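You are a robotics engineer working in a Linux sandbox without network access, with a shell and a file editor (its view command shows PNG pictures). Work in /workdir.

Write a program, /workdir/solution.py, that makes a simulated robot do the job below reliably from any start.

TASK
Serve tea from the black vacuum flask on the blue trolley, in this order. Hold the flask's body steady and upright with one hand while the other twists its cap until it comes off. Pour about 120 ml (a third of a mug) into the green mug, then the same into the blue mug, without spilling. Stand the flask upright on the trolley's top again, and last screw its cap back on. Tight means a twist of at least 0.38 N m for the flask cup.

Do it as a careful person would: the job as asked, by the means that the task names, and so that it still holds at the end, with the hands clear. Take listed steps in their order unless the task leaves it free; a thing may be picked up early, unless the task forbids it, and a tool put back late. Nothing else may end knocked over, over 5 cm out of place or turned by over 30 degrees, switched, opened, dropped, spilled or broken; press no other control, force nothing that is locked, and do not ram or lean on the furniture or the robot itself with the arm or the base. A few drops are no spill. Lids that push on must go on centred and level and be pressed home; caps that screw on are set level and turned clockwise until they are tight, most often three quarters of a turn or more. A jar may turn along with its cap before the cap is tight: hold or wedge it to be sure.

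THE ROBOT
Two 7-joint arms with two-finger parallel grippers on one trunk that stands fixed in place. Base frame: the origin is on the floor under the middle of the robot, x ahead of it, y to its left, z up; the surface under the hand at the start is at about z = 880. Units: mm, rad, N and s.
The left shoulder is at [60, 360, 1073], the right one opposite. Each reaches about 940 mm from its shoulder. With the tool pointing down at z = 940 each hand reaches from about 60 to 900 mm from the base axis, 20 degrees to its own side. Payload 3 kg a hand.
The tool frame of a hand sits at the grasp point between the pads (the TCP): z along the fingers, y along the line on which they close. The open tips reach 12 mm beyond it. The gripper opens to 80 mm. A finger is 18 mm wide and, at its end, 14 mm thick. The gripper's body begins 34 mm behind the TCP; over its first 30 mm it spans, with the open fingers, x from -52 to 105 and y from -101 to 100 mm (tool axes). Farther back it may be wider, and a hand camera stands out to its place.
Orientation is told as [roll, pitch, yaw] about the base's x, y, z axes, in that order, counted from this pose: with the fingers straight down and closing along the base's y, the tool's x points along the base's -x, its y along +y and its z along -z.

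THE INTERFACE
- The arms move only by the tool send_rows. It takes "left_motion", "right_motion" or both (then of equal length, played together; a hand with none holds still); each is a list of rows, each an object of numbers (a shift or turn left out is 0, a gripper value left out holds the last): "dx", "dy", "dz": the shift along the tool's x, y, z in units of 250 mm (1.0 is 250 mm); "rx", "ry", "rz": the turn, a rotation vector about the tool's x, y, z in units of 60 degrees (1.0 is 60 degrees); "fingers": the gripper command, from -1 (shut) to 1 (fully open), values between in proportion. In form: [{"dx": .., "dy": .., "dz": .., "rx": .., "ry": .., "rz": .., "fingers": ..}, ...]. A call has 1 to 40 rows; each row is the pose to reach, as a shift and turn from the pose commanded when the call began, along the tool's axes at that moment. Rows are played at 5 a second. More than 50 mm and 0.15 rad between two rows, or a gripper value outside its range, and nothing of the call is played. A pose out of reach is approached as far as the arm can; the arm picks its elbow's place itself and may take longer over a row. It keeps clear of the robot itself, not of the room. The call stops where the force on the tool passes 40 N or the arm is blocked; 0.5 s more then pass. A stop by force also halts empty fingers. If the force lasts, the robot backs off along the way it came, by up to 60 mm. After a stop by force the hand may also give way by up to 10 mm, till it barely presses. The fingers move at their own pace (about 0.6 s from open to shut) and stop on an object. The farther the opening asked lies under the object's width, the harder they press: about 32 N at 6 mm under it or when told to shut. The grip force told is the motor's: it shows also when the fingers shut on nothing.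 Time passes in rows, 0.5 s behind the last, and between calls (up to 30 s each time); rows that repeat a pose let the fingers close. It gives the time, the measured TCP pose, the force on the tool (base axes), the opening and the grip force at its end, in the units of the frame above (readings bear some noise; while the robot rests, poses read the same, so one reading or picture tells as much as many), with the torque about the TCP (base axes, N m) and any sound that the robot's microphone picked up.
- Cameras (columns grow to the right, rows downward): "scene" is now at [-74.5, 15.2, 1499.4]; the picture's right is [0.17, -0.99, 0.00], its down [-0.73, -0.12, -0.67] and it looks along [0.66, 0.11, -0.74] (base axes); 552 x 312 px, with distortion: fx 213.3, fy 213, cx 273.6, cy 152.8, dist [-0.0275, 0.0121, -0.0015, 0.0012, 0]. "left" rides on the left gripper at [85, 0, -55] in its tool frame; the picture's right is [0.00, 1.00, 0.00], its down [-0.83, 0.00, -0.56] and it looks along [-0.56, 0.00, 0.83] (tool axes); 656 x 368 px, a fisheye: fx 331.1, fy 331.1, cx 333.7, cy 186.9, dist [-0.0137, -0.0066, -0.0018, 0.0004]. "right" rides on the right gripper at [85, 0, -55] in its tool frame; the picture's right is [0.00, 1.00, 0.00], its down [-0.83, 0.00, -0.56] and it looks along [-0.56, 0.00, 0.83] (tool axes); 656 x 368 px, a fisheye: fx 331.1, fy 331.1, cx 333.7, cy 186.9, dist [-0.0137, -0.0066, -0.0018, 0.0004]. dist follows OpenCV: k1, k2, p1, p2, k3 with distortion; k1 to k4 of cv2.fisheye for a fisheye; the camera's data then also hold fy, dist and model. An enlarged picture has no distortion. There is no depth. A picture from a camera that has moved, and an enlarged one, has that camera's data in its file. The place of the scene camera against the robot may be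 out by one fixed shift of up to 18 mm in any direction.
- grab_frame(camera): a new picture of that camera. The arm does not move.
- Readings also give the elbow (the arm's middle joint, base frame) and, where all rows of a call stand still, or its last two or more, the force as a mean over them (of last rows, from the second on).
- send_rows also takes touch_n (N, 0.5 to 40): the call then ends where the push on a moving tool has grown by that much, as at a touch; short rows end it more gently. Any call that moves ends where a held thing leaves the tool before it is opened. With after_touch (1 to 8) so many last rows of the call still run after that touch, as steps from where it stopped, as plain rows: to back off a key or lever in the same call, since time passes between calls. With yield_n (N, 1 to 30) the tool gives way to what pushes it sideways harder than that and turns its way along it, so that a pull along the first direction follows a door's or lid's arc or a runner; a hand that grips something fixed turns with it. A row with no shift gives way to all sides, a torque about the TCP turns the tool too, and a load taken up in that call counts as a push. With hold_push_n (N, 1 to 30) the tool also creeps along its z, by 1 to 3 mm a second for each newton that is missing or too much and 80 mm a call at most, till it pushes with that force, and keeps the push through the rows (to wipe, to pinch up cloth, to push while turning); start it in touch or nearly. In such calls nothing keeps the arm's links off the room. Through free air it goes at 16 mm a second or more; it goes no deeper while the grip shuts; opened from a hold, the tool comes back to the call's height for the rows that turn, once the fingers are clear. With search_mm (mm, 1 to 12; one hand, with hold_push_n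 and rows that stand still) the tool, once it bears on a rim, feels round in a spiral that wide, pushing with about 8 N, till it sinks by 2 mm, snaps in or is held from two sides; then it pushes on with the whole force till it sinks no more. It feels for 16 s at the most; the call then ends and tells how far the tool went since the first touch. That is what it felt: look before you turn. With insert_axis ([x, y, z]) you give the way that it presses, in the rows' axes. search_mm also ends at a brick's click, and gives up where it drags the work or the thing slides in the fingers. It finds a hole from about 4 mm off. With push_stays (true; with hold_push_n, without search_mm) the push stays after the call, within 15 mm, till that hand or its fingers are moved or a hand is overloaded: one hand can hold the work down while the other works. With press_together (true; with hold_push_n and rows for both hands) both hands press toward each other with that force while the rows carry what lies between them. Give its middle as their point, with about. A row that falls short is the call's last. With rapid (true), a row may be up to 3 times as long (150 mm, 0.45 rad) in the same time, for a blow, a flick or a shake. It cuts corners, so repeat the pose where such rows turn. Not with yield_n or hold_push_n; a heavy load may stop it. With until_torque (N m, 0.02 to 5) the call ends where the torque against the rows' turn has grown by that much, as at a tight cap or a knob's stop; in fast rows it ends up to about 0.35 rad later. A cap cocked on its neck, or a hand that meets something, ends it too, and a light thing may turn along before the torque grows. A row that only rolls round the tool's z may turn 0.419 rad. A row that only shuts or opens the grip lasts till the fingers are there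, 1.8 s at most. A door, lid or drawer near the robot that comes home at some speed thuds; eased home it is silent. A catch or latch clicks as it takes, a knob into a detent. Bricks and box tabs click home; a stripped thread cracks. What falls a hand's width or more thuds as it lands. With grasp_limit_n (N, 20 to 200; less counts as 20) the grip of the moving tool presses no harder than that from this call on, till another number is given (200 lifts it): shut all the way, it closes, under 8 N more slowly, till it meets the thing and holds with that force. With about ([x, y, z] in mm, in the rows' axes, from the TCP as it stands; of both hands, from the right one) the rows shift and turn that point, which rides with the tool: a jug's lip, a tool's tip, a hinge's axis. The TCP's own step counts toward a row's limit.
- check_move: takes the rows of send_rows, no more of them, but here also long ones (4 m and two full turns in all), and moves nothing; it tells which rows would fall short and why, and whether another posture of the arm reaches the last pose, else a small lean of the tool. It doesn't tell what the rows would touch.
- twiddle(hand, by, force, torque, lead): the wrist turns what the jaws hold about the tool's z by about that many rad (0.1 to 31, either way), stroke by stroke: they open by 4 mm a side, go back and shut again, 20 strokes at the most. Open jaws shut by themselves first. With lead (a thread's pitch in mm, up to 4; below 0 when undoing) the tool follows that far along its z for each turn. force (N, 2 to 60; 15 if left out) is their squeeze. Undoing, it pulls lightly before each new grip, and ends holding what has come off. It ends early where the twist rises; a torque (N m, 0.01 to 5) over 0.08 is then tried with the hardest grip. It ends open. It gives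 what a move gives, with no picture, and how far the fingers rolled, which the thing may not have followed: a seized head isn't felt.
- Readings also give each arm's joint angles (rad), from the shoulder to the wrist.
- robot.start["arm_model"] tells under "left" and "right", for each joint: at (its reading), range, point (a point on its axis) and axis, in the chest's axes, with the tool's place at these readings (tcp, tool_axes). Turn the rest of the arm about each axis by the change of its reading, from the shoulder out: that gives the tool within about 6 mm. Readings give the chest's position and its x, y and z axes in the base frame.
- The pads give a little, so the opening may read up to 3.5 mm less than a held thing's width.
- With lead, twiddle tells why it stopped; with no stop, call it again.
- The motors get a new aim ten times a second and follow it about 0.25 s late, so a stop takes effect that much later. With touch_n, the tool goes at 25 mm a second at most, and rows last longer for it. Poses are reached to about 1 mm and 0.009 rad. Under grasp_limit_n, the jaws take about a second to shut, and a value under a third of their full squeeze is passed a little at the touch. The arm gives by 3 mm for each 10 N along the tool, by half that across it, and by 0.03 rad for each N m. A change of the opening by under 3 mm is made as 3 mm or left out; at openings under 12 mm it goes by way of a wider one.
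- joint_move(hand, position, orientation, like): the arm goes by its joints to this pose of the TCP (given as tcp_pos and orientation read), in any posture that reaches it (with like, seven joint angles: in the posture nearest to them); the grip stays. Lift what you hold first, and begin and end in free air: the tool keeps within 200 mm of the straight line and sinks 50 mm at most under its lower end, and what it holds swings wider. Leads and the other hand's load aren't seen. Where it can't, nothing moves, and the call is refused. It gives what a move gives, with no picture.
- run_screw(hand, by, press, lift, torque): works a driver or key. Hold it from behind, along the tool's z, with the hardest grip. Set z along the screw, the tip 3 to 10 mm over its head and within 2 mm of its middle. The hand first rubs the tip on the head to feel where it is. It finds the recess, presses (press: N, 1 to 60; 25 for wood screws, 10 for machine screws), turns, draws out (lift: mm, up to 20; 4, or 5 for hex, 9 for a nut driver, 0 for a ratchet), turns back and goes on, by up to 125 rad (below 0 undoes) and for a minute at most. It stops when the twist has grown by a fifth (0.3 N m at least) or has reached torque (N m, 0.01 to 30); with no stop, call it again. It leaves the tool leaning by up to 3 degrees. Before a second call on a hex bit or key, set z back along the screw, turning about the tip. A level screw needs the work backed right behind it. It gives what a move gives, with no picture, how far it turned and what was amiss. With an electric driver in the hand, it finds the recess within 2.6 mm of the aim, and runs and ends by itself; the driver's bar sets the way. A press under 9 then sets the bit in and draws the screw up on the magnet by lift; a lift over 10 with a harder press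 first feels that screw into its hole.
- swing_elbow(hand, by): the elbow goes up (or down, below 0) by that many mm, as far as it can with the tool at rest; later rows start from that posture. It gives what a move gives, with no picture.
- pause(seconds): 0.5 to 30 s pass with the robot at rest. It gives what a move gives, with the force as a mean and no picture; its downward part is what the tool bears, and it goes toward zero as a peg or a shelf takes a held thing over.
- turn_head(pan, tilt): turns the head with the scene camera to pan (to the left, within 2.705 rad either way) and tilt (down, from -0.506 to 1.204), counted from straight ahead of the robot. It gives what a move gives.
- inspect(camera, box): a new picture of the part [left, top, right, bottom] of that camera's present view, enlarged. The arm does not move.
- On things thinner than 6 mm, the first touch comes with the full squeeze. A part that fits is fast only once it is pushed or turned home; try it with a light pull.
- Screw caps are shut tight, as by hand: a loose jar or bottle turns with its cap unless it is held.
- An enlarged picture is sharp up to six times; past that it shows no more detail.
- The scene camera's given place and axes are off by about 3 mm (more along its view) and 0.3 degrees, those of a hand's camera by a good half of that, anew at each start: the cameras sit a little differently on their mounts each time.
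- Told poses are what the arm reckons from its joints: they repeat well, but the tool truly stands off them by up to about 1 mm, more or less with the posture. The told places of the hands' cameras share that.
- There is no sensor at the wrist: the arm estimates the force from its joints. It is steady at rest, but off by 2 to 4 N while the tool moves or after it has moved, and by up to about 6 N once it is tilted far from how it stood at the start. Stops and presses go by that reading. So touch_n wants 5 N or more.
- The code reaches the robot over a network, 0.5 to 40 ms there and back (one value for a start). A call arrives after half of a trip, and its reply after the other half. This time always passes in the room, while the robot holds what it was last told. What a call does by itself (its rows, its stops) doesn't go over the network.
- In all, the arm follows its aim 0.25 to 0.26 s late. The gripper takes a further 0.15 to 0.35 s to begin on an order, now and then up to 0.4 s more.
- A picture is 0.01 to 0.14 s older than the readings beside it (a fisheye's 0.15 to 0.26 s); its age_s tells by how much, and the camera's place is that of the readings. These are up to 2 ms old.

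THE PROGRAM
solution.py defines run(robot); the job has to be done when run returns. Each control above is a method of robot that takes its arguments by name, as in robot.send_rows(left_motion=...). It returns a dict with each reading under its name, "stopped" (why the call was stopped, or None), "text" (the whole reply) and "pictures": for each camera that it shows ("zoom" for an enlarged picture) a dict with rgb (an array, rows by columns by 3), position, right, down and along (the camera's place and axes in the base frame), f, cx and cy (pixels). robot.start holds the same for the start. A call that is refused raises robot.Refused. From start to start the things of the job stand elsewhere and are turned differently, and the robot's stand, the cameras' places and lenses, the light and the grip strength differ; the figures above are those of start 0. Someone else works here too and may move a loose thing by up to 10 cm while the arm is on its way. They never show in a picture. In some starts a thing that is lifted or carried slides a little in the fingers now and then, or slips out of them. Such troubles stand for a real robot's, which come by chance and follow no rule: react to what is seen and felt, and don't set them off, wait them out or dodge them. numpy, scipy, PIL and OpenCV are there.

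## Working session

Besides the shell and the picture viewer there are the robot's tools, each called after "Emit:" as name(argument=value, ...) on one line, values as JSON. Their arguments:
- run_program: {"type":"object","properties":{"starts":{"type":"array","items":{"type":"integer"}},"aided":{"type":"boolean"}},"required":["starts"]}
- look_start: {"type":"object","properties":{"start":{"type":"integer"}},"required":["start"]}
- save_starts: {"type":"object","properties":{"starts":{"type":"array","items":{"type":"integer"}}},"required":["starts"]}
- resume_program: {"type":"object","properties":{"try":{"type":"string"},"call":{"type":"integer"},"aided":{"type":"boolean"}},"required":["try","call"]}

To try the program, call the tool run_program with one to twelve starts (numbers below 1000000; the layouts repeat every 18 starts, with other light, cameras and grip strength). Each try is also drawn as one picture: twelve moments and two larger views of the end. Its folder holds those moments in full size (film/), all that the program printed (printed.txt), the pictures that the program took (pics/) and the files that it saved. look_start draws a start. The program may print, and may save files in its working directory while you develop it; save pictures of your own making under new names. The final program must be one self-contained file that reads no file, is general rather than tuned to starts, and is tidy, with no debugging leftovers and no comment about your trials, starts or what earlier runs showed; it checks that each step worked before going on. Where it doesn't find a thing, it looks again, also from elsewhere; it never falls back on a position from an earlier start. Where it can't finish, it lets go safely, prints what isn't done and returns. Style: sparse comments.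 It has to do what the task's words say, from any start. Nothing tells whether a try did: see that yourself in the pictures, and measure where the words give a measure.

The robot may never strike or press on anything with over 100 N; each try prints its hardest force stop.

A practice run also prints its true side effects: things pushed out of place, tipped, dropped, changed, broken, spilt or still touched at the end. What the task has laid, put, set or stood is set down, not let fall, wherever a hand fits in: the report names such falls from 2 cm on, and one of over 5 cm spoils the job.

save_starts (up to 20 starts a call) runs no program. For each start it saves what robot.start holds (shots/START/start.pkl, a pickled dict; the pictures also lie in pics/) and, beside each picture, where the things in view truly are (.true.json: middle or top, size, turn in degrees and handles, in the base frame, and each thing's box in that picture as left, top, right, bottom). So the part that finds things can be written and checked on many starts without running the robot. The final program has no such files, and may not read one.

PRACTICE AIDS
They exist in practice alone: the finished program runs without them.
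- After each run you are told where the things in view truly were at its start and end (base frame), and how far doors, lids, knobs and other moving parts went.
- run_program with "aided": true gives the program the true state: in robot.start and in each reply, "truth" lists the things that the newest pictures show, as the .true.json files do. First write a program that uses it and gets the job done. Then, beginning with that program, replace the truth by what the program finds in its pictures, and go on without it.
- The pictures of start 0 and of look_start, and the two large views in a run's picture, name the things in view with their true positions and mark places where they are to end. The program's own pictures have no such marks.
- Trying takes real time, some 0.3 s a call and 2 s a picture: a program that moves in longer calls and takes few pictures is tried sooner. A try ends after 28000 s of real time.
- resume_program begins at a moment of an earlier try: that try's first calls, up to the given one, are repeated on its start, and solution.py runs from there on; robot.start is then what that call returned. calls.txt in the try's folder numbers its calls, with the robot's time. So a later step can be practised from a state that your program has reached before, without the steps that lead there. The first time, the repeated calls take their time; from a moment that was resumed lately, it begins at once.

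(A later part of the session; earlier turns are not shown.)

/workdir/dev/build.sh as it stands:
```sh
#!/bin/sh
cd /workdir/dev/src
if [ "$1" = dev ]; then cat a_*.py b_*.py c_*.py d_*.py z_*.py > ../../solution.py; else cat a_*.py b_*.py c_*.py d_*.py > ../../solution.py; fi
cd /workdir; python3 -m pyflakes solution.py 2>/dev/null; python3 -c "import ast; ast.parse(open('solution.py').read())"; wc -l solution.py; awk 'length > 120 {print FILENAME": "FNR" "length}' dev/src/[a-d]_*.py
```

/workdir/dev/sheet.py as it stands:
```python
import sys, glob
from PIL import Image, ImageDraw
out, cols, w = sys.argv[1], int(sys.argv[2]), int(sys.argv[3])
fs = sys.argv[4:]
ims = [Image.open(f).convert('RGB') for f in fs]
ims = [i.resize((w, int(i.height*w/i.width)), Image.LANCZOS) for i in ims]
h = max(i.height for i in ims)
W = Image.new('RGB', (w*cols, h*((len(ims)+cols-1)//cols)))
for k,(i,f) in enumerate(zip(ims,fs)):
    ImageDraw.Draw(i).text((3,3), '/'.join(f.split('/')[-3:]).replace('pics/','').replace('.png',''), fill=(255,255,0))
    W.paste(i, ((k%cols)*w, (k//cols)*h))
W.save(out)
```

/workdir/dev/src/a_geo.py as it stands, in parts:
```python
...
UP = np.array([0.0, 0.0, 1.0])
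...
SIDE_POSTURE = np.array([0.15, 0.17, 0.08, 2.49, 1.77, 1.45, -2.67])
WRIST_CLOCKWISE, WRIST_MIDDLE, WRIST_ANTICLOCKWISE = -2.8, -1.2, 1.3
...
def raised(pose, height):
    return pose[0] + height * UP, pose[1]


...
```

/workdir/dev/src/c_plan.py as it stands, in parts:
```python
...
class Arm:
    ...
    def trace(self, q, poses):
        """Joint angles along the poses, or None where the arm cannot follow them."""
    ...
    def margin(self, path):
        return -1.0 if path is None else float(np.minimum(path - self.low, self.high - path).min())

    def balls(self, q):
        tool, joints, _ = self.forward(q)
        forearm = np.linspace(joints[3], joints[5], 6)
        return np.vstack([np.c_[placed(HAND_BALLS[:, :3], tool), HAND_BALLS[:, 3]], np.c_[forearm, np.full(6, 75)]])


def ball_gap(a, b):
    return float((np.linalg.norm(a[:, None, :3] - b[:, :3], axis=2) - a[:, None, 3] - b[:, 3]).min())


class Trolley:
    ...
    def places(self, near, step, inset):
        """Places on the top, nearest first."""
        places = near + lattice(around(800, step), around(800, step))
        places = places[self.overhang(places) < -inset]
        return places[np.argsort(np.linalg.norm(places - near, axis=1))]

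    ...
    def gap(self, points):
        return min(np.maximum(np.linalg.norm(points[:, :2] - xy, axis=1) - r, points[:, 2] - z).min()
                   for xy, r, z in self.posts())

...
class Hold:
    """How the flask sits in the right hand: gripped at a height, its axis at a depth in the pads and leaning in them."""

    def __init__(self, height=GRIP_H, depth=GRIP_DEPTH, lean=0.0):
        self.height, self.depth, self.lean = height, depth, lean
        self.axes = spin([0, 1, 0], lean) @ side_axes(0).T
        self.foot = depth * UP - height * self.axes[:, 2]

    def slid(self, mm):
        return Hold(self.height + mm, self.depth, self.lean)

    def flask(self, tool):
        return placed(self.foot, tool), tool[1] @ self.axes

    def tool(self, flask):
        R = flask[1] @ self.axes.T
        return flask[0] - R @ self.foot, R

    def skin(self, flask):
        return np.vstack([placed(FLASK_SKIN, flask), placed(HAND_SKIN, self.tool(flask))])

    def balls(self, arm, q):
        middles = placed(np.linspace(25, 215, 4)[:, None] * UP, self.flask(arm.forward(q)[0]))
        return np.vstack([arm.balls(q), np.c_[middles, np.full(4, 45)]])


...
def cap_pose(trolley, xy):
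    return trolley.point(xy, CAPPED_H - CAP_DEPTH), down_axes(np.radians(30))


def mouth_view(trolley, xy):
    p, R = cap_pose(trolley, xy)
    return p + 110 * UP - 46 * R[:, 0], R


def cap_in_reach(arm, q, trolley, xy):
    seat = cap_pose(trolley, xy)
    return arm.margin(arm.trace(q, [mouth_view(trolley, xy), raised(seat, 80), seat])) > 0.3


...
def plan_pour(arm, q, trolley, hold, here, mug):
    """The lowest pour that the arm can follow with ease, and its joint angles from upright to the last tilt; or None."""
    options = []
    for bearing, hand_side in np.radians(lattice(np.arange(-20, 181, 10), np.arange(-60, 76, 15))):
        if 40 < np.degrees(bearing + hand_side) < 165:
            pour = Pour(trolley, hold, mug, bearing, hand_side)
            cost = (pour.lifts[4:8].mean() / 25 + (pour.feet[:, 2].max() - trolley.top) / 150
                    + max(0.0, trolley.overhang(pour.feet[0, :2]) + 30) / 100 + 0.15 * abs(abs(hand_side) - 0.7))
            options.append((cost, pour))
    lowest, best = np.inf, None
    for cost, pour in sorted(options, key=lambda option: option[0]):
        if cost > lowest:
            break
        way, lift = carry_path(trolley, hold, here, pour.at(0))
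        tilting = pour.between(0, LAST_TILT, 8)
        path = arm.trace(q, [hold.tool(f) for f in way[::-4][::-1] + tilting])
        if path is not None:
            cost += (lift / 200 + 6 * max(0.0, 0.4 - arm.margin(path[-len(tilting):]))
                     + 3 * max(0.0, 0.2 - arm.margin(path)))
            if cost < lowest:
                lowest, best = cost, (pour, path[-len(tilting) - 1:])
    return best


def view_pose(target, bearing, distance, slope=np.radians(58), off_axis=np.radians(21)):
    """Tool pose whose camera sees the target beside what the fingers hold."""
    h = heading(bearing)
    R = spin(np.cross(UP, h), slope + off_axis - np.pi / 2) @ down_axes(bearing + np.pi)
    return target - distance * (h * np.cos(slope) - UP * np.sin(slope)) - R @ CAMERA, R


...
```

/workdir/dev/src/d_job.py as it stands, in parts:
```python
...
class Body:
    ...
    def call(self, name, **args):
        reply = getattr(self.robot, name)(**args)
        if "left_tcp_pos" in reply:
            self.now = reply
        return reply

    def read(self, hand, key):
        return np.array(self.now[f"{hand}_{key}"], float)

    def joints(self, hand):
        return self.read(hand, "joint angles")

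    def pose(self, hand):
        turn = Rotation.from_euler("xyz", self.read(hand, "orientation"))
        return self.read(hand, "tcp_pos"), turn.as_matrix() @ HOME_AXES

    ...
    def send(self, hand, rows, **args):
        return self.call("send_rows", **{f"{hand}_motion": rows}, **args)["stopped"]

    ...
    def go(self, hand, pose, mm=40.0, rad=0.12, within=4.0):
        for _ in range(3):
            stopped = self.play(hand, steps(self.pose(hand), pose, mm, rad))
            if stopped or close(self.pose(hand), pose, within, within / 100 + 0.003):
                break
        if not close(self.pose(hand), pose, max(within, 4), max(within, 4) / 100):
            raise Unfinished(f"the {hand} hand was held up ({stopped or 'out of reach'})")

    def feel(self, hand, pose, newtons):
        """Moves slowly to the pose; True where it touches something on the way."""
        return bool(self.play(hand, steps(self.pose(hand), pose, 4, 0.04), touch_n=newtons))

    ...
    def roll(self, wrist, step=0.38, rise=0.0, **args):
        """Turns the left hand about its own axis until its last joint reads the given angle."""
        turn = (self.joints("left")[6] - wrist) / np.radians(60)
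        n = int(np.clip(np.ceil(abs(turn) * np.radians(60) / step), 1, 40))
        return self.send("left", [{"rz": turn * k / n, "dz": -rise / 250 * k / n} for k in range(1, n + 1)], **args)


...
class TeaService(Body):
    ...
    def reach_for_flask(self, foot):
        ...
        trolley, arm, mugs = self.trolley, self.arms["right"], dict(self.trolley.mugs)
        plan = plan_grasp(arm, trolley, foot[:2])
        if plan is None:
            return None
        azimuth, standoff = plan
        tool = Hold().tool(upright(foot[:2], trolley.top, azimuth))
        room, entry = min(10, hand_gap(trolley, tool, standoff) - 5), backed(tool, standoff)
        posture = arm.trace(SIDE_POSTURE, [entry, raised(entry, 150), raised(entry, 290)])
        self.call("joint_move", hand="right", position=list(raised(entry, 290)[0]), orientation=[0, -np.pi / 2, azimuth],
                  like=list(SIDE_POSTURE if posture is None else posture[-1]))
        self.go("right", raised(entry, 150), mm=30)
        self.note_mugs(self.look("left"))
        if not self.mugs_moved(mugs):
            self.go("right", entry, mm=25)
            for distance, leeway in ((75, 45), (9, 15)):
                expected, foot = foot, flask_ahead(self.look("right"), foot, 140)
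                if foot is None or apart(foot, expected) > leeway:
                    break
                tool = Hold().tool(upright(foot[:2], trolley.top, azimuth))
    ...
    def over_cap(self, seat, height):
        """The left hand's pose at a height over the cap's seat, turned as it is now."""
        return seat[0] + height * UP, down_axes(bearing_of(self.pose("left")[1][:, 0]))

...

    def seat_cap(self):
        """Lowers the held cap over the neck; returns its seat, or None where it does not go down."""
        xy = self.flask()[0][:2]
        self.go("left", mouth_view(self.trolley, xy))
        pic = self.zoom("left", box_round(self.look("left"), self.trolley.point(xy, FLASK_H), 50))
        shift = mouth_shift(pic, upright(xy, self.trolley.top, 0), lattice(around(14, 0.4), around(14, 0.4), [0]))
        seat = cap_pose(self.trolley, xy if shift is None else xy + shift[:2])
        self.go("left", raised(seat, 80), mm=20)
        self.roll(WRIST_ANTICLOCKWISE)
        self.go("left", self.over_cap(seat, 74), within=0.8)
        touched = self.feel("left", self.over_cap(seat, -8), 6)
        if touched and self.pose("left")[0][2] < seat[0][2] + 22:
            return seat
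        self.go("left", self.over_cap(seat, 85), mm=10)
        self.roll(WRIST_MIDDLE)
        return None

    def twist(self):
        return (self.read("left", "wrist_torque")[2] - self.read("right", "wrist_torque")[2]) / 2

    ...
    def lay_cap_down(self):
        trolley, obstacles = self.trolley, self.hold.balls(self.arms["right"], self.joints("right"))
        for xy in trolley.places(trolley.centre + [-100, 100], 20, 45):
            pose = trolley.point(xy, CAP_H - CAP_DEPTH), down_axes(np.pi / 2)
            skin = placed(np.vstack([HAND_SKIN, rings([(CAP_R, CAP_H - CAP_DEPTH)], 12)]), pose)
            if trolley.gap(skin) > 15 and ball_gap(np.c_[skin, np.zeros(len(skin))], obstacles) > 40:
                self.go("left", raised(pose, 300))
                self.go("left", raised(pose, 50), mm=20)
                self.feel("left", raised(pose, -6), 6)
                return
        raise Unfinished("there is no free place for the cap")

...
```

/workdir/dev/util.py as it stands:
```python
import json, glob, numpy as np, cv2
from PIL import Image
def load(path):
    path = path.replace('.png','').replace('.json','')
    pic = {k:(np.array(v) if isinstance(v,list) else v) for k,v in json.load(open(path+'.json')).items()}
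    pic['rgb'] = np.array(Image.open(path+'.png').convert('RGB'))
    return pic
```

Emit:
resume_program(try="013_start1", call=247, aided=true)

```text
start 1: the program ran to its end; ended at 259 s after 26 calls; force stops 0; side effects: hoist flask is still touched; hoist flask/cap is still touched; picture: runs/014_start1/film.png
truly, at the start (base frame, mm): vacuum flask middle [463.0, -77.0, 1002.0], turned 34.0 degrees; enamel mug middle [386.0, 125.0, 923.0], turned -122.0 degrees; enamel mug middle [610.0, 123.0, 923.0], turned -64.0 degrees; hoist trolley top top [600.0, -20.0, 883.0], turned 90.0 degrees; flask cup middle [463.0, -77.0, 1102.0], turned 34.0 degrees
truly, at the end (base frame, mm): vacuum flask middle [463.0, -78.0, 1002.0], turned 36.0 degrees; enamel mug middle [386.0, 125.0, 923.0], turned -122.0 degrees; enamel mug middle [610.0, 123.0, 923.0], turned -65.0 degrees; hoist trolley top top [600.0, -20.0, 883.0], turned 90.0 degrees; flask cup middle [464.0, -77.0, 1181.0], turned 144.0 degrees
off [2.5, 1, 0] touched True 201.8 [ 465.9  -75.5 1160.7] [ 1.1 -1.2  1.4] [ 0.05 -0.08 -0.06] [2.1 2.2 1.5] [([463.0, -77.0, 1002.0], 0), ([466.0, -76.0, 1153.0], 0)]
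    stopped in row 5 (left hand): it sank and bears again, or is held from two sides; the commanded pose is now the measured one since the first touch: [-2.4, -1.7, -46.9] | chest position: [-0.1, -0.0, 1073.1] | chest axes: [[1.0, 0.0, 0.0], [0.0, 1.0, 0.0], [0.0, 0.0, 1.0]] | head pan, tilt: [-0.002, 0.723] | stopped in row 5 (left hand): it sank and bears again, or is held from two sides; the commanded pose is now the measured one
   searched 209.8 [ 463.5  -77.2 1114.1] [ 0.5 -1.5 -1. ] [0.24 0.02 0.02] [0.2 1.3 0.9] [([463.0, -77.0, 1002.0], 0), ([463.0, -77.0, 1106.0], 0)]
off [-3.5, 0, 0] touched True 217.6 [ 460.3  -76.9 1160.6] [ 0.8 -3.2  0.1] [ 0.38  0.13 -0.11] [-1.1  2.5  1.3] [([463.0, -78.0, 1002.0], 0), ([460.0, -77.0, 1152.0], 0)]
    stopped in row 5 (left hand): it sank and bears again, or is held from two sides; the commanded pose is now the measured one rst touch: [3.0, -0.5, -46.5] | chest position: [0.0, -0.1, 1073.1] | chest axes: [[1.0, 0.0, -0.0001], [0.0, 1.0, 0.0002], [0.0001, -0.0002, 1.0]] | head pan, tilt: [-0.002, 0.723] | stopped in row 5 (left hand): it sank and bears again, or is held from two sides; the commanded pose is now the measured one
   searched 226.3 [ 463.1  -77.2 1114. ] [ 1.  -1.1  1.4] [ 0.11 -0.12 -0.08] [-0.3  2.9  0.6] [([463.0, -77.0, 1002.0], 0), ([463.0, -77.0, 1106.0], 0)]
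off [0, 4, 0] touched True 233.3 [ 462.6  -72.  1160.7] [ 0.5 -0.4  0.1] [0.18 0.03 0.17] [ 1.4  0.9 -1.2] [([463.0, -78.0, 1002.0], 0), ([463.0, -72.0, 1152.0], 0)]
    stopped in row 5 (left hand): it sank and bears again, or is held from two sides; the commanded pose is now the measured one t since the first touch: [0.5, -5.8, -46.7] | chest position: [-0.1, 0.1, 1073.1] | chest axes: [[1.0, 0.0, 0.0], [0.0, 1.0, 0.0], [0.0, 0.0, 1.0]] | head pan, tilt: [-0.002, 0.723] | stopped in row 5 (left hand): it sank and bears again, or is held from two sides; the commanded pose is now the measured one
   searched 246.7 [ 463.1  -78.2 1114. ] [ 1.9 -1.8 -0.6] [ 0.05 -0.06 -0.13] [-0.8  1.2  1.6] [([463.0, -78.0, 1002.0], 0), ([463.0, -78.0, 1106.0], 0)]
off [1, -1, 0] touched True 256.1 [ 463.6  -77.7 1114.1] [ 1.4 -1.   0.7] [-0.13 -0.18  0.15] [2.  2.1 1.3] [([463.0, -78.0, 1002.0], 0), ([463.0, -78.0, 1106.0], 0)]
```

```bash
cd /workdir; ls runs/013_start1/pics | grep png | tr '\n' ' '; cd dev; cat > t22.py <<'E'
from h import *
run = sys.argv[1]
fs = sorted(glob.glob(run + '/pics/*_zoom.png'))
print([os.path.basename(f)[:3] for f in fs])
E
python3 t22.py ../runs/013_start1
```

```text
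000_left.png 000_right.png 000_scene.png 003_scene.png 008_left.png 009_zoom.png 010_zoom.png 012_left.png 014_scene.png 015_zoom.png 020_left.png 023_right.png 027_right.png 032_right.png 059_left.png 064_left.png 066_right.png 078_left.png 090_left.png 091_zoom.png 093_right.png 095_zoom.png 097_zoom.png 099_zoom.png 102_zoom.png 104_zoom.png 106_zoom.png 109_right.png 110_zoom.png 111_zoom.png 113_zoom.png 116_zoom.png 118_zoom.png 120_zoom.png 122_zoom.png 124_zoom.png 126_zoom.png 128_zoom.png 131_zoom.png 133_zoom.png 135_zoom.png 137_zoom.png 139_zoom.png 141_zoom.png 143_zoom.png 145_zoom.png 148_zoom.png 150_zoom.png 152_zoom.png 155_zoom.png 162_left.png 164_right.png 175_left.png 186_left.png 187_zoom.png 189_right.png 193_right.png 194_zoom.png 195_zoom.png 197_zoom.png 199_zoom.png 201_zoom.png 203_zoom.png 205_zoom.png 207_zoom.png 209_zoom.png 211_zoom.png 214_zoom.png 216_zoom.png 218_zoom.png 220_zoom.png 222_zoom.png 224_zoom.png 226_zoom.png 228_zoom.png 230_zoom.png 232_zoom.png 234_zoom.png 237_zoom.png 240_zoom.png 246_left.png 248_right.png 254_left.png 256_right.png 263_right.png 269_left.png 270_zoom.png 282_left.png 283_zoom.png 293_left.png 294_zoom.png 304_left.png 305_zoom.png 319_right.png ['009', '010', '015', '091', '095', '097', '099', '102', '104', '106', '110', '111', '113', '116', '118', '120', '122', '124', '126', '128', '131', '133', '135', '137', '139', '141', '143', '145', '148', '150', '152', '155', '187', '194', '195', '197', '199', '201', '203', '205', '207', '209', '211', '214', '216', '218', '220', '222', '224', '226', '228', '230', '232', '234', '237', '240', '270', '283', '294', '305']
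```

```bash
cd /workdir/runs/013_start1/pics; python3 ../../../dev/sheet.py ../../../dev/o.png 4 400 090_left.png 091_zoom.png 110_zoom.png 131_zoom.png 137_zoom.png 150_zoom.png 155_zoom.png 186_left.png 194_zoom.png 218_zoom.png 234_zoom.png 240_zoom.png
```

```text
(no output)
```

View /workdir/dev/o.png

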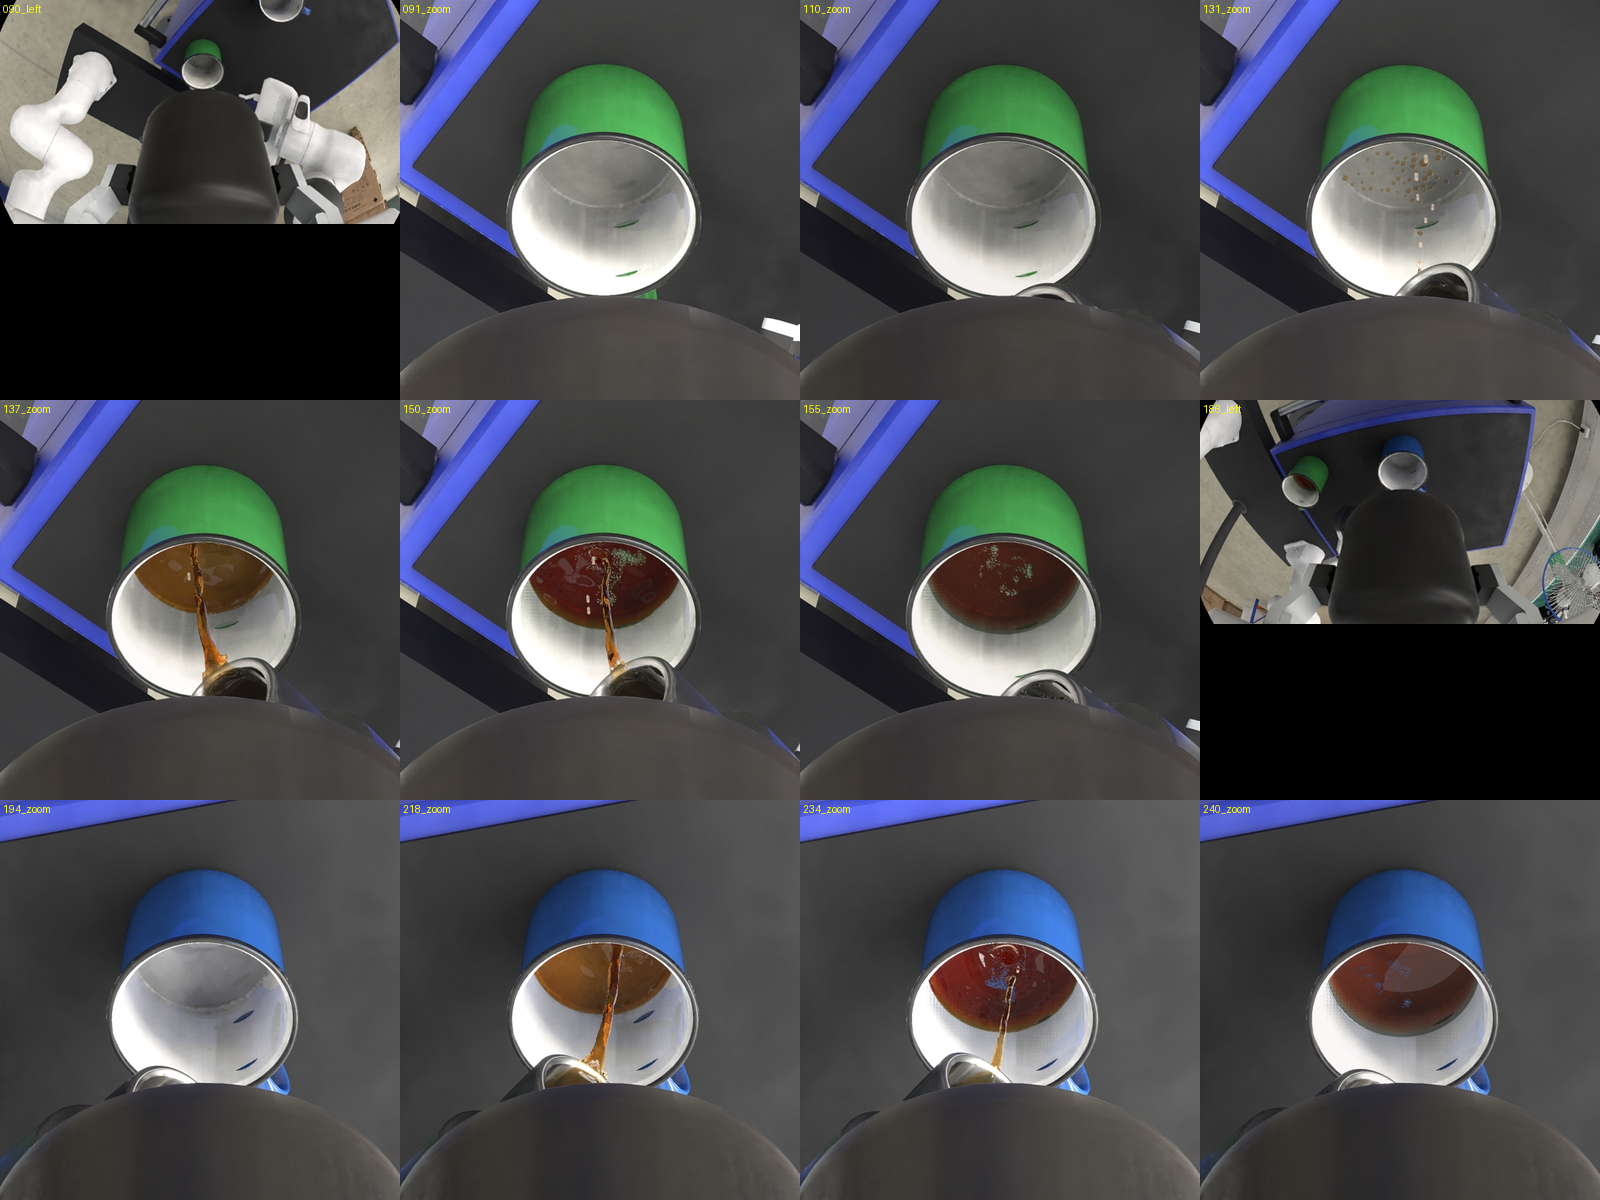

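```bash
cd /workdir/runs; for k in 1 2 3 4 5 6 7 8 9 10 11 12; do echo "== $k"; grep -h "HELD" 011_start$k/printed.txt | cut -c1-150; done; grep -n "def view_pose" -A8 ../dev/plan.py ../dev/mot.py ../dev/util.py | head -30
```

```text
== 1
      #19 t=21.6 HELD vacuum flask [ 6.2 -0.   5. ] tilt 0 at [ 463.  -77. 1002.] open 71.9 force 42.9
      #26 t=30.0 HELD flask cup [-0.58  0.56 12.1 ] tilt 0 at [ 463.  -77. 1102.] open 72.2 force 43.1
      #40 t=44.7 HELD flask cup [-0.86  0.45 11.8 ] tilt 0 at [ 463.  -77. 1104.] open 72.2 force 42.9
      #190 t=155.3 HELD vacuum flask [6.3  0.28 3.  ] tilt 1 at [ 462.  -78. 1002.] open 71.6 force 43.1
      #205 t=178.0 HELD flask cup [ 0.75  0.91 11.1 ] tilt 0 at [ 462.  -77. 1103.] open 70.7 force 42.5
== 2
      #19 t=21.5 HELD vacuum flask [6.3  0.08 5.3 ] tilt 0 at [ 377.  -89. 1002.] open 71.4 force 31.2
      #26 t=29.7 HELD flask cup [ 0.23 -0.09 11.8 ] tilt 0 at [ 377.  -89. 1102.] open 70.7 force 30.7
      #40 t=46.2 HELD flask cup [-0.27 -0.17 11.8 ] tilt 0 at [ 377.  -89. 1104.] open 71.4 force 30.8
      #192 t=166.9 HELD vacuum flask [ 6.63 -0.27  6.23] tilt 0 at [ 378.  -89. 1002.] open 71.0 force 31.3
      #207 t=189.6 HELD flask cup [ 0.25  0.35 11.1 ] tilt 0 at [ 377.  -89. 1103.] open 72.3 force 30.7
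== 3
      #19 t=21.5 HELD vacuum flask [6.38 0.03 5.52] tilt 0 at [ 480. -142. 1002.] open 71.0 force 36.6
      #26 t=30.2 HELD flask cup [-0.62 -0.08 12.3 ] tilt 0 at [ 479. -142. 1102.] open 72.0 force 37.0
      #40 t=47.0 HELD flask cup [ 0.34 -0.   11.6 ] tilt 0 at [ 480. -142. 1104.] open 72.2 force 37.0
      #55 t=73.3 HELD vacuum flask [12.34 -0.13  5.75] tilt 49 at [431.  20. 996.] open 70.8 force 37.4
      #187 t=159.2 HELD vacuum flask [15.01  0.39  6.41] tilt 0 at [ 479. -142. 1006.] open 70.8 force 37.7
      #194 t=166.0 HELD vacuum flask [6.88 0.12 4.13] tilt 1 at [ 480. -144. 1002.] open 71.0 force 36.7
== 4
      #19 t=20.9 HELD vacuum flask [ 6.08 -0.25  5.07] tilt 0 at [ 350. -212. 1002.] open 72.5 force 41.2
      #26 t=29.7 HELD flask cup [-0.04 -0.13 11.6 ] tilt 0 at [ 350. -212. 1102.] open 72.0 force 41.1
      #40 t=45.3 HELD flask cup [ 0.83 -0.02 12.5 ] tilt 0 at [ 350. -212. 1104.] open 71.4 force 40.9
== 5
      #19 t=22.9 HELD vacuum flask [6.1  0.14 5.22] tilt 0 at [ 396. -183. 1002.] open 72.4 force 33.2
      #26 t=32.6 HELD flask cup [-0.54 -0.04 11.9 ] tilt 0 at [ 396. -183. 1102.] open 72.1 force 33.2
      #40 t=48.9 HELD flask cup [ 1.25  0.14 12.  ] tilt 0 at [ 397. -183. 1104.] open 72.4 force 32.8
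      #44 t=56.1 HELD flask cup [-0.71 -0.23 41.5 ] tilt 1 at [ 397. -183. 1147.] open 66.8 force 31.5
== 6
      #19 t=21.1 HELD vacuum flask [ 6.1  -0.42  5.2 ] tilt 0 at [ 451. -213. 1002.] open 72.6 force 27.6
      #26 t=29.8 HELD flask cup [-0.52 -0.37 11.7 ] tilt 0 at [ 450. -213. 1102.] open 71.6 force 28.6
      #40 t=47.1 HELD flask cup [ 0.39  0.06 11.3 ] tilt 0 at [ 451. -213. 1104.] open 70.7 force 28.1
      #52 t=64.6 HELD vacuum flask [19.4  -1.03  8.5 ] tilt 6 at [ 370. -222. 1005.] open 73.7 force 28.5
      #57 t=72.4 HELD vacuum flask [16.87 -0.99  8.58] tilt 48 at [ 415. -158.  986.] open 73.4 force 28.3
      #63 t=73.9 HELD vacuum flask [16.49 -1.01 14.35] tilt 44 at [ 414. -161.  991.] open 73.2 force 26.8
      #146 t=113.9 HELD vacuum flask [16.85  0.15 11.81] tilt 10 at [ 364. -222. 1006.] open 71.6 force 22.6
      #151 t=118.5 HELD vacuum flask [14.11  0.87 16.31] tilt 15 at [ 463. -242. 1006.] open 71.3 force 28.0
== 7
      #19 t=22.2 HELD vacuum flask [ 6.1  -0.02  4.8 ] tilt 0 at [ 623.  -39. 1002.] open 71.5 force 35.2
      #26 t=30.5 HELD flask cup [-0.34 -0.01 12.1 ] tilt 0 at [ 623.  -39. 1102.] open 72.1 force 34.5
      #40 t=45.5 HELD flask cup [-0.74 -0.14 12.1 ] tilt 0 at [ 623.  -39. 1104.] open 72.3 force 34.9
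== 8
      #19 t=20.8 HELD vacuum flask [6.03 0.06 4.59] tilt 0 at [ 435. -159. 1002.] open 71.6 force 26.8
      #26 t=29.6 HELD flask cup [-0.11 -0.19 11.6 ] tilt 0 at [ 435. -159. 1102.] open 70.7 force 27.5
      #40 t=45.3 HELD flask cup [ 0.09 -0.12 12.3 ] tilt 0 at [ 435. -159. 1104.] open 71.3 force 26.9
      #55 t=67.8 HELD vacuum flask [10.17  0.17  6.58] tilt 47 at [ 459. -113.  997.] open 71.0 force 25.4
      #143 t=120.2 HELD vacuum flask [12.31 -0.88  8.09] tilt 82 at [389.   4. 997.] open 71.0 force 25.0
      #192 t=152.7 HELD vacuum flask [6.32 0.67 4.75] tilt 0 at [ 435. -159. 1002.] open 71.0 force 27.1
      #207 t=175.9 HELD flask cup [-0.27 -0.19  9.1 ] tilt 0 at [ 435. -159. 1103.] open 72.5 force 27.1
== 9
      #19 t=21.3 HELD vacuum flask [6.   0.29 5.34] tilt 0 at [ 432.  -56. 1002.] open 72.3 force 32.2
      #26 t=30.0 HELD flask cup [ 0.81  0.44 11.7 ] tilt 0 at [ 433.  -56. 1102.] open 71.6 force 31.8
      #40 t=44.8 HELD flask cup [ 0.55  0.11 11.4 ] tilt 0 at [ 433.  -56. 1104.] open 70.6 force 32.0
== 10
      #19 t=21.2 HELD vacuum flask [5.4  0.27 6.  ] tilt 0 at [ 538. -221. 1002.] open 72.5 force 36.6
      #26 t=34.6 HELD flask cup [-7.39 -1.37 40.1 ] tilt 1 at [ 537. -226. 1102.] open 63.4 force 37.3
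      #40 t=50.4 HELD flask cup [ 2.77  0.38 40.6 ] tilt 2 at [ 543. -218. 1103.] open 65.7 force 37.0
      #48 t=64.1 HELD flask cup [ 1.85  0.38 37.11] tilt 2 at [ 542. -218. 1106.] open 67.0 force 37.6
      #55 t=76.0 HELD flask cup [12.5   0.53 35.63] tilt 20 at [ 598.  110. 1309.] open 66.8 force 37.1
      #63 t=87.4 HELD vacuum flask [8.84 0.39 8.05] tilt 49 at [479. -27. 998.] open 71.8 force 33.9
      #71 t=91.4 HELD vacuum flask [ 8.63 -0.83 10.94] tilt 42 at [477. -28. 992.] open 71.3 force 31.8
      #156 t=136.5 HELD vacuum flask [13.84 -0.1  11.65] tilt 1 at [ 524. -187. 1006.] open 70.7 force 37.1
      #194 t=171.7 HELD vacuum flask [6.91 0.3  6.9 ] tilt 2 at [ 541. -224. 1003.] open 70.9 force 36.5
== 11
      #19 t=22.1 HELD vacuum flask [6.2  0.29 4.97] tilt 0 at [ 337. -176. 1002.] open 72.4 force 38.6
      #26 t=31.1 HELD flask cup [-0.37  0.09 12.1 ] tilt 0 at [ 337. -176. 1102.] open 72.4 force 38.6
      #40 t=47.6 HELD flask cup [-0.01  0.34 13.1 ] tilt 0 at [ 337. -176. 1104.] open 72.0 force 38.9
      #182 t=162.2 HELD vacuum flask [5.52 0.35 5.95] tilt 0 at [ 337. -176. 1002.] open 72.4 force 38.6
      #197 t=187.8 HELD flask cup [-0.23 -0.35 11.1 ] tilt 0 at [ 337. -175. 1103.] open 71.6 force 39.2
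== 12
      #19 t=22.2 HELD vacuum flask [ 5.8 -0.1  5. ] tilt 0 at [ 501. -172. 1002.] open 72.5 force 38.9
      #26 t=31.0 HELD flask cup [-0.21  0.17 12.1 ] tilt 0 at [ 501. -172. 1102.] open 70.8 force 38.4
      #40 t=46.4 HELD flask cup [-0.56  0.23 12.7 ] tilt 0 at [ 501. -172. 1104.] open 70.9 force 38.4
      #52 t=65.7 HELD vacuum flask [19.69 -0.6   1.09] tilt 6 at [ 449. -114. 1005.] open 72.0 force 39.2
      #55 t=70.8 HELD vacuum flask [19.97 -0.49  3.68] tilt 47 at [484. -36. 988.] open 71.8 force 37.8
      #129 t=118.9 HELD vacuum flask [19.8   0.41  1.29] tilt 10 at [ 883. -108. 1006.] open 71.0 force 35.4
      #139 t=131.6 HELD vacuum flask [20.83 -0.25  3.65] tilt 81 at [889. -46. 995.] open 71.0 force 35.3
      #181 t=164.0 HELD vacuum flask [17.01 -1.87  7.32] tilt 4 at [ 501. -167. 1004.] open 72.2 force 39.2
      #186 t=169.6 HELD vacuum flask [ 6.3  -0.39 16.6 ] tilt 1 at [ 502. -161. 1002.] open 70.9 force 38.7
../dev/plan.py:194:def view_pose(target, bearing, slope, distance, off_axis=np.radians(15)):
../dev/plan.py-195-    """Tool pose whose camera sees the target beside what the fingers hold."""
../dev/plan.py-196-    h = heading(bearing)
../dev/plan.py-197-    R = spin(np.cross(UP, h), slope + off_axis - np.pi / 2) @ down_axes(bearing + np.pi)
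../dev/plan.py-198-    return target - distance * (h * np.cos(slope) - UP * np.sin(slope)) - R @ CAMERA, R
../dev/plan.py-199-
../dev/plan.py-200-
../dev/plan.py-201-def plan_view(arm, q, here, target, pour, obstacles):
../dev/plan.py-202-    best = None
```

```bash
cd /workdir/dev/src; python3 - <<'E'
import re
def sub(f, a, b):
    s = open(f).read(); assert s.count(a) == 1, (f, a, s.count(a)); open(f, 'w').write(s.replace(a, b))
sub('c_plan.py', 'off_axis=np.radians(21)', 'off_axis=np.radians(14)')
sub('c_plan.py', '''def mouth_view(trolley, xy):
    p, R = cap_pose(trolley, xy)
    return p + 110 * UP - 46 * R[:, 0], R


''', '')
sub('c_plan.py', '[mouth_view(trolley, xy), raised(seat, 80), seat]', '[raised(seat, 100), raised(seat, 50), seat]')
sub('c_plan.py', '"""How the flask sits in the right hand: gripped at a height, its axis at a depth in the pads and leaning in them."""', '"""How the flask sits in the right hand: the height of the grip, its axis\'s depth and lean in the pads."""')
sub('c_plan.py', '"""The lowest pour that the arm can follow with ease, and its joint angles from upright to the last tilt; or None."""', '"""The lowest pour that the arm follows with ease, and its joint angles over the tilt; or None."""')
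sub('d_job.py', '''        self.call("joint_move", hand="right", position=list(raised(entry, 290)[0]), orientation=[0, -np.pi / 2, azimuth],
                  like=list(SIDE_POSTURE if posture is None else posture[-1]))
''', '''        self.call("joint_move", hand="right", position=list(raised(entry, 290)[0]),
                  orientation=[0, -np.pi / 2, azimuth], like=list(SIDE_POSTURE if posture is None else posture[-1]))
''')
s = open('d_job.py').read()
a = s.index('    def seat_cap(self):'); b = s.index('    def twist(self):')
s = s[:a] + '''    def seat_cap(self):
        """Lowers the held cap over the neck, feeling round where it bears on the lip; returns its seat, or None."""
        seat = cap_pose(self.trolley, self.flask()[0][:2])
        self.go("left", raised(seat, 90))
        self.roll(WRIST_ANTICLOCKWISE)
        self.go("left", self.over_cap(seat, 78), within=1.5)
        for _ in range(3):
            if not self.feel("left", self.over_cap(seat, -8), 6):
                break
            p = self.pose("left")[0]
            if p[2] < seat[0][2] + 22:
                return np.r_[p[:2], seat[0][2]], seat[1]
            self.send("left", [{}] * 5, hold_push_n=8, search_mm=7)
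            seat = np.r_[self.pose("left")[0][:2], seat[0][2]], seat[1]
        self.go("left", self.over_cap(seat, 90), mm=10)
        self.roll(WRIST_MIDDLE)
        return None

''' + s[b:]
open('d_job.py', 'w').write(s)
sub('d_job.py', '''            if trolley.gap(skin) > 15 and ball_gap(np.c_[skin, np.zeros(len(skin))], obstacles) > 40:
''', '''            if (trolley.gap(skin) > 15 and ball_gap(np.c_[skin, np.zeros(len(skin))], obstacles) > 40
                    and arm.margin(arm.trace(self.joints("left"), [raised(pose, h) for h in (300, 150, 0)])) > 0.2):
''')
sub('d_job.py', '''        trolley, obstacles = self.trolley, self.hold.balls(self.arms["right"], self.joints("right"))
        for xy in trolley.places(trolley.centre + [-100, 100], 20, 45):''', '''        trolley, arm = self.trolley, self.arms["left"]
        obstacles = self.hold.balls(self.arms["right"], self.joints("right"))
        for xy in trolley.places(trolley.centre + [-100, 100], 20, 45):''')
E
cd ..; cat t20.py | head -60; ./build.sh dev; time python3 t20.py | tail -40
```

```text
from h import *
print(Hold().axes, side_axes(0).T, Hold(lean=0.1).axes[:, 2])
rng = np.random.default_rng(int(sys.argv[1]) if len(sys.argv) > 1 else 0)
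def survey(tr): return view_pose(tr.point(tr.centre, 37), -np.pi/2, 540, np.radians(62), np.radians(27))
for k in range(18):
    s = pickle.load(open(f'../shots/{k}/start.pkl', 'rb')); c, f, ms = true_of(k)
    Ra, La = Arm(s, 'right'), Arm(s, 'left')
    tr = Trolley(c, 0.); tr.top = 883.
    things = [f] + ms
    if len(sys.argv) > 1:
        while True:
            i = rng.integers(3); new = things[i] + rng.uniform(50, 100)*heading(rng.uniform(0, 7))[:2]
            if tr.overhang(new) < -45 and all(apart(new, t) > 125 for j, t in enumerate(things) if j != i): things[i] = new; break
    f = things[0]; tr.mugs = dict(zip(COLOURS, things[1:]))
    t = time.time(); g = plan_grasp(Ra, tr, f); out = f'{k} {f.round()} '
    if g is None: print(out, 'NO GRASP'); continue
    az, so = g; here = upright(f, 883, az); hold = Hold(); tool = hold.tool(here)
    q = Ra.trace(SIDE_POSTURE, [tool])[-1]
    ql = La.trace(np.array(s['left_joint angles']), steps(tool_of(s, 'left'), survey(tr), 70, 0.3))[-1]
    suits = lambda xy: cap_in_reach(La, ql, tr, xy)
    out += f'az {np.degrees(az):.0f} so {so} gap {hand_gap(tr, tool, so):.0f} reach {suits(f)} '
    if not suits(f):
        here = plan_stand(Ra, q, tr, hold, here, f, suits); out += f'-> {here[0][:2]} '; q = Ra.trace(q, [hold.tool(here)])[-1]
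    home = here[0][:2]
    for n in COLOURS:
        r = plan_pour(Ra, q, tr, hold, here, tr.mugs[n])
        if r is None: out += '| NO POUR'; continue
        P, path = r
        obs = np.vstack([hold.balls(Ra, j) for j in path[6:]])
        def dislike(b, eye):
            aside = abs(wrapped(b - P.bearing - np.pi)); return 0.6*abs(aside - 0.7) + 10*(aside > 1.8)
        v = plan_view(La, ql, survey(tr), tr.point(tr.mugs[n], 60), (360, 420, 480), obs, dislike)
        out += f'| {np.degrees([P.bearing, P.hand_side])} lift {P.lifts[4:8].mean():.0f} m {Ra.margin(path):.2f} oh {tr.overhang(P.feet[0, :2]):.0f} view {v and round(np.degrees(wrapped(v[0] - P.bearing - np.pi)))} {v and round(v[1][0][2])} '
        here = P.at(0); q = path[0]
    spot = plan_stand(Ra, q, tr, hold, here, home, suits)
    print(out, '| end', spot and ((spot[0][:2] - home).round(), round(np.degrees(bearing_of(spot[1][:, 0])))), f'{time.time() - t:.1f}s')
1272 solution.py
[[ 0.  0. -1.]
 [ 0.  1.  0.]
 [ 1.  0.  0.]] [[-0. -0. -1.]
 [ 0.  1.  0.]
 [ 1.  0.  0.]] [-1.   0.   0.1]
0 [475. -66.] az 90 so 210.0 gap 145 reach True | [70. 45.] lift 9 m 0.69 oh -60 view 40 1222 | [20. 45.] lift 9 m 0.44 oh -158 view 60 1222  | end (array([0., 0.]), 90) 1.3s
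1 [463. -77.] az 90 so 210.0 gap 135 reach True | [80. 45.] lift 9 m 0.58 oh -43 view 40 1222 | [40. 45.] lift 9 m 0.47 oh -128 view 40 1222  | end (array([0., 0.]), 90) 1.3s
2 [377. -89.] az 90 so 210.0 gap 14 reach True | [150. -30.] lift 9 m 0.57 oh -122 view -40 1222 | [150. -30.] lift 9 m 0.60 oh -12 view -40 1222  | end (array([-40.,   0.]), 90) 1.3s
3 [ 480. -142.] az 90 so 210.0 gap 201 reach True | [90. 45.] lift 9 m 0.88 oh -44 view 40 1222 | [20. 45.] lift 9 m 0.51 oh -198 view 80 1222  | end (array([ 0., 20.]), 90) 1.4s
4 [ 350. -212.] az 115 so 210.0 gap 211 reach True | [80. 45.] lift 9 m 0.49 oh -68 view 40 1222 | [20. 45.] lift 9 m 0.35 oh -132 view 60 1222  | end (array([ 0., 40.]), 90) 1.3s
5 [ 396. -183.] az 105 so 210.0 gap 205 reach True | [70. 45.] lift 9 m 0.66 oh -61 view 40 1222 | [10. 45.] lift 9 m 0.38 oh -182 view 100 1273  | end (array([40.,  0.]), 90) 1.3s
6 [ 451. -213.] az 90 so 210.0 gap 61 reach True | [50. 60.] lift 9 m 0.44 oh -21 view 40 1222 | [10. 75.] lift 9 m 0.41 oh -32 view 80 1222  | end (array([-40.,  40.]), 90) 0.8s
7 [623. -39.] az 90 so 210.0 gap 38 reach True | [70. 45.] lift 9 m 0.59 oh -82 view 40 1222 | [100. -45.] lift 9 m 0.55 oh -137 view 30 1222  | end (array([0., 0.]), 90) 1.5s
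8 [ 435. -159.] az 95 so 210.0 gap 67 reach True | [60. 45.] lift 9 m 0.51 oh -56 view 40 1222 | [80. 30.] lift 10 m 0.45 oh -60 view -40 1324  | end (array([0., 0.]), 90) 1.5s
9 [432. -56.] az 95 so 210.0 gap 121 reach True | [30. 45.] lift 9 m 0.56 oh -129 view 40 1222 | [10. 45.] lift 9 m 0.36 oh -103 view 90 1222  | end (array([0., 0.]), 90) 1.2s
10 [ 538. -221.] az 90 so 210.0 gap 110 reach False -> [ 518. -181.] | [60. 45.] lift 9 m 0.56 oh -120 view 40 1222 | [30. 45.] lift 9 m 0.43 oh -137 view 50 1222  | end (array([0., 0.]), 90) 1.3s
11 [ 337. -176.] az 120 so 210.0 gap 135 reach True | [70. 45.] lift 9 m 0.47 oh -54 view 40 1222 | [120. -45.] lift 9 m 0.52 oh -175 view -40 1222  | end (array([40., 40.]), 90) 1.6s
12 [ 501. -172.] az 90 so 210.0 gap 164 reach True | [50. 45.] lift 9 m 0.39 oh -50 view 40 1222 | [ 90. -45.] lift 9 m 0.35 oh -44 view 50 1273  | end (array([0., 0.]), 90) 2.5s
13 [ 556. -123.] az 90 so 210.0 gap 202 reach True | [90. 45.] lift 9 m 0.72 oh -51 view 40 1222 | [100. -45.] lift 9 m 0.54 oh -113 view 40 1273  | end (array([0., 0.]), 90) 1.5s
14 [ 504. -115.] az 90 so 210.0 gap 57 reach True | [60. 45.] lift 9 m 0.46 oh -87 view 40 1222 | [30. 45.] lift 9 m 0.45 oh -137 view 50 1222  | end (array([0., 0.]), 90) 1.2s
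15 [ 467. -102.] az 90 so 210.0 gap 40 reach True | [60. 45.] lift 9 m 0.51 oh -55 view 40 1222 | [30. 45.] lift 9 m 0.43 oh -93 view 60 1222  | end (array([  0., -20.]), 90) 1.1s
16 [ 538. -232.] az 90 so 210.0 gap 187 reach False -> [ 498. -192.] | [90. 45.] lift 9 m 0.51 oh -51 view 40 1222 | [30. 45.] lift 9 m 0.61 oh -162 view 50 1222  | end (array([0., 0.]), 90) 1.5s
17 [481. -98.] az 90 so 210.0 gap 86 reach True | [70. 45.] lift 9 m 0.57 oh -62 view 40 1222 | [100. -45.] lift 9 m 0.62 oh -51 view 30 1222  | end (array([0., 0.]), 90) 1.5s
real	0m25.356s
user	0m25.488s
sys	0m0.048s
```

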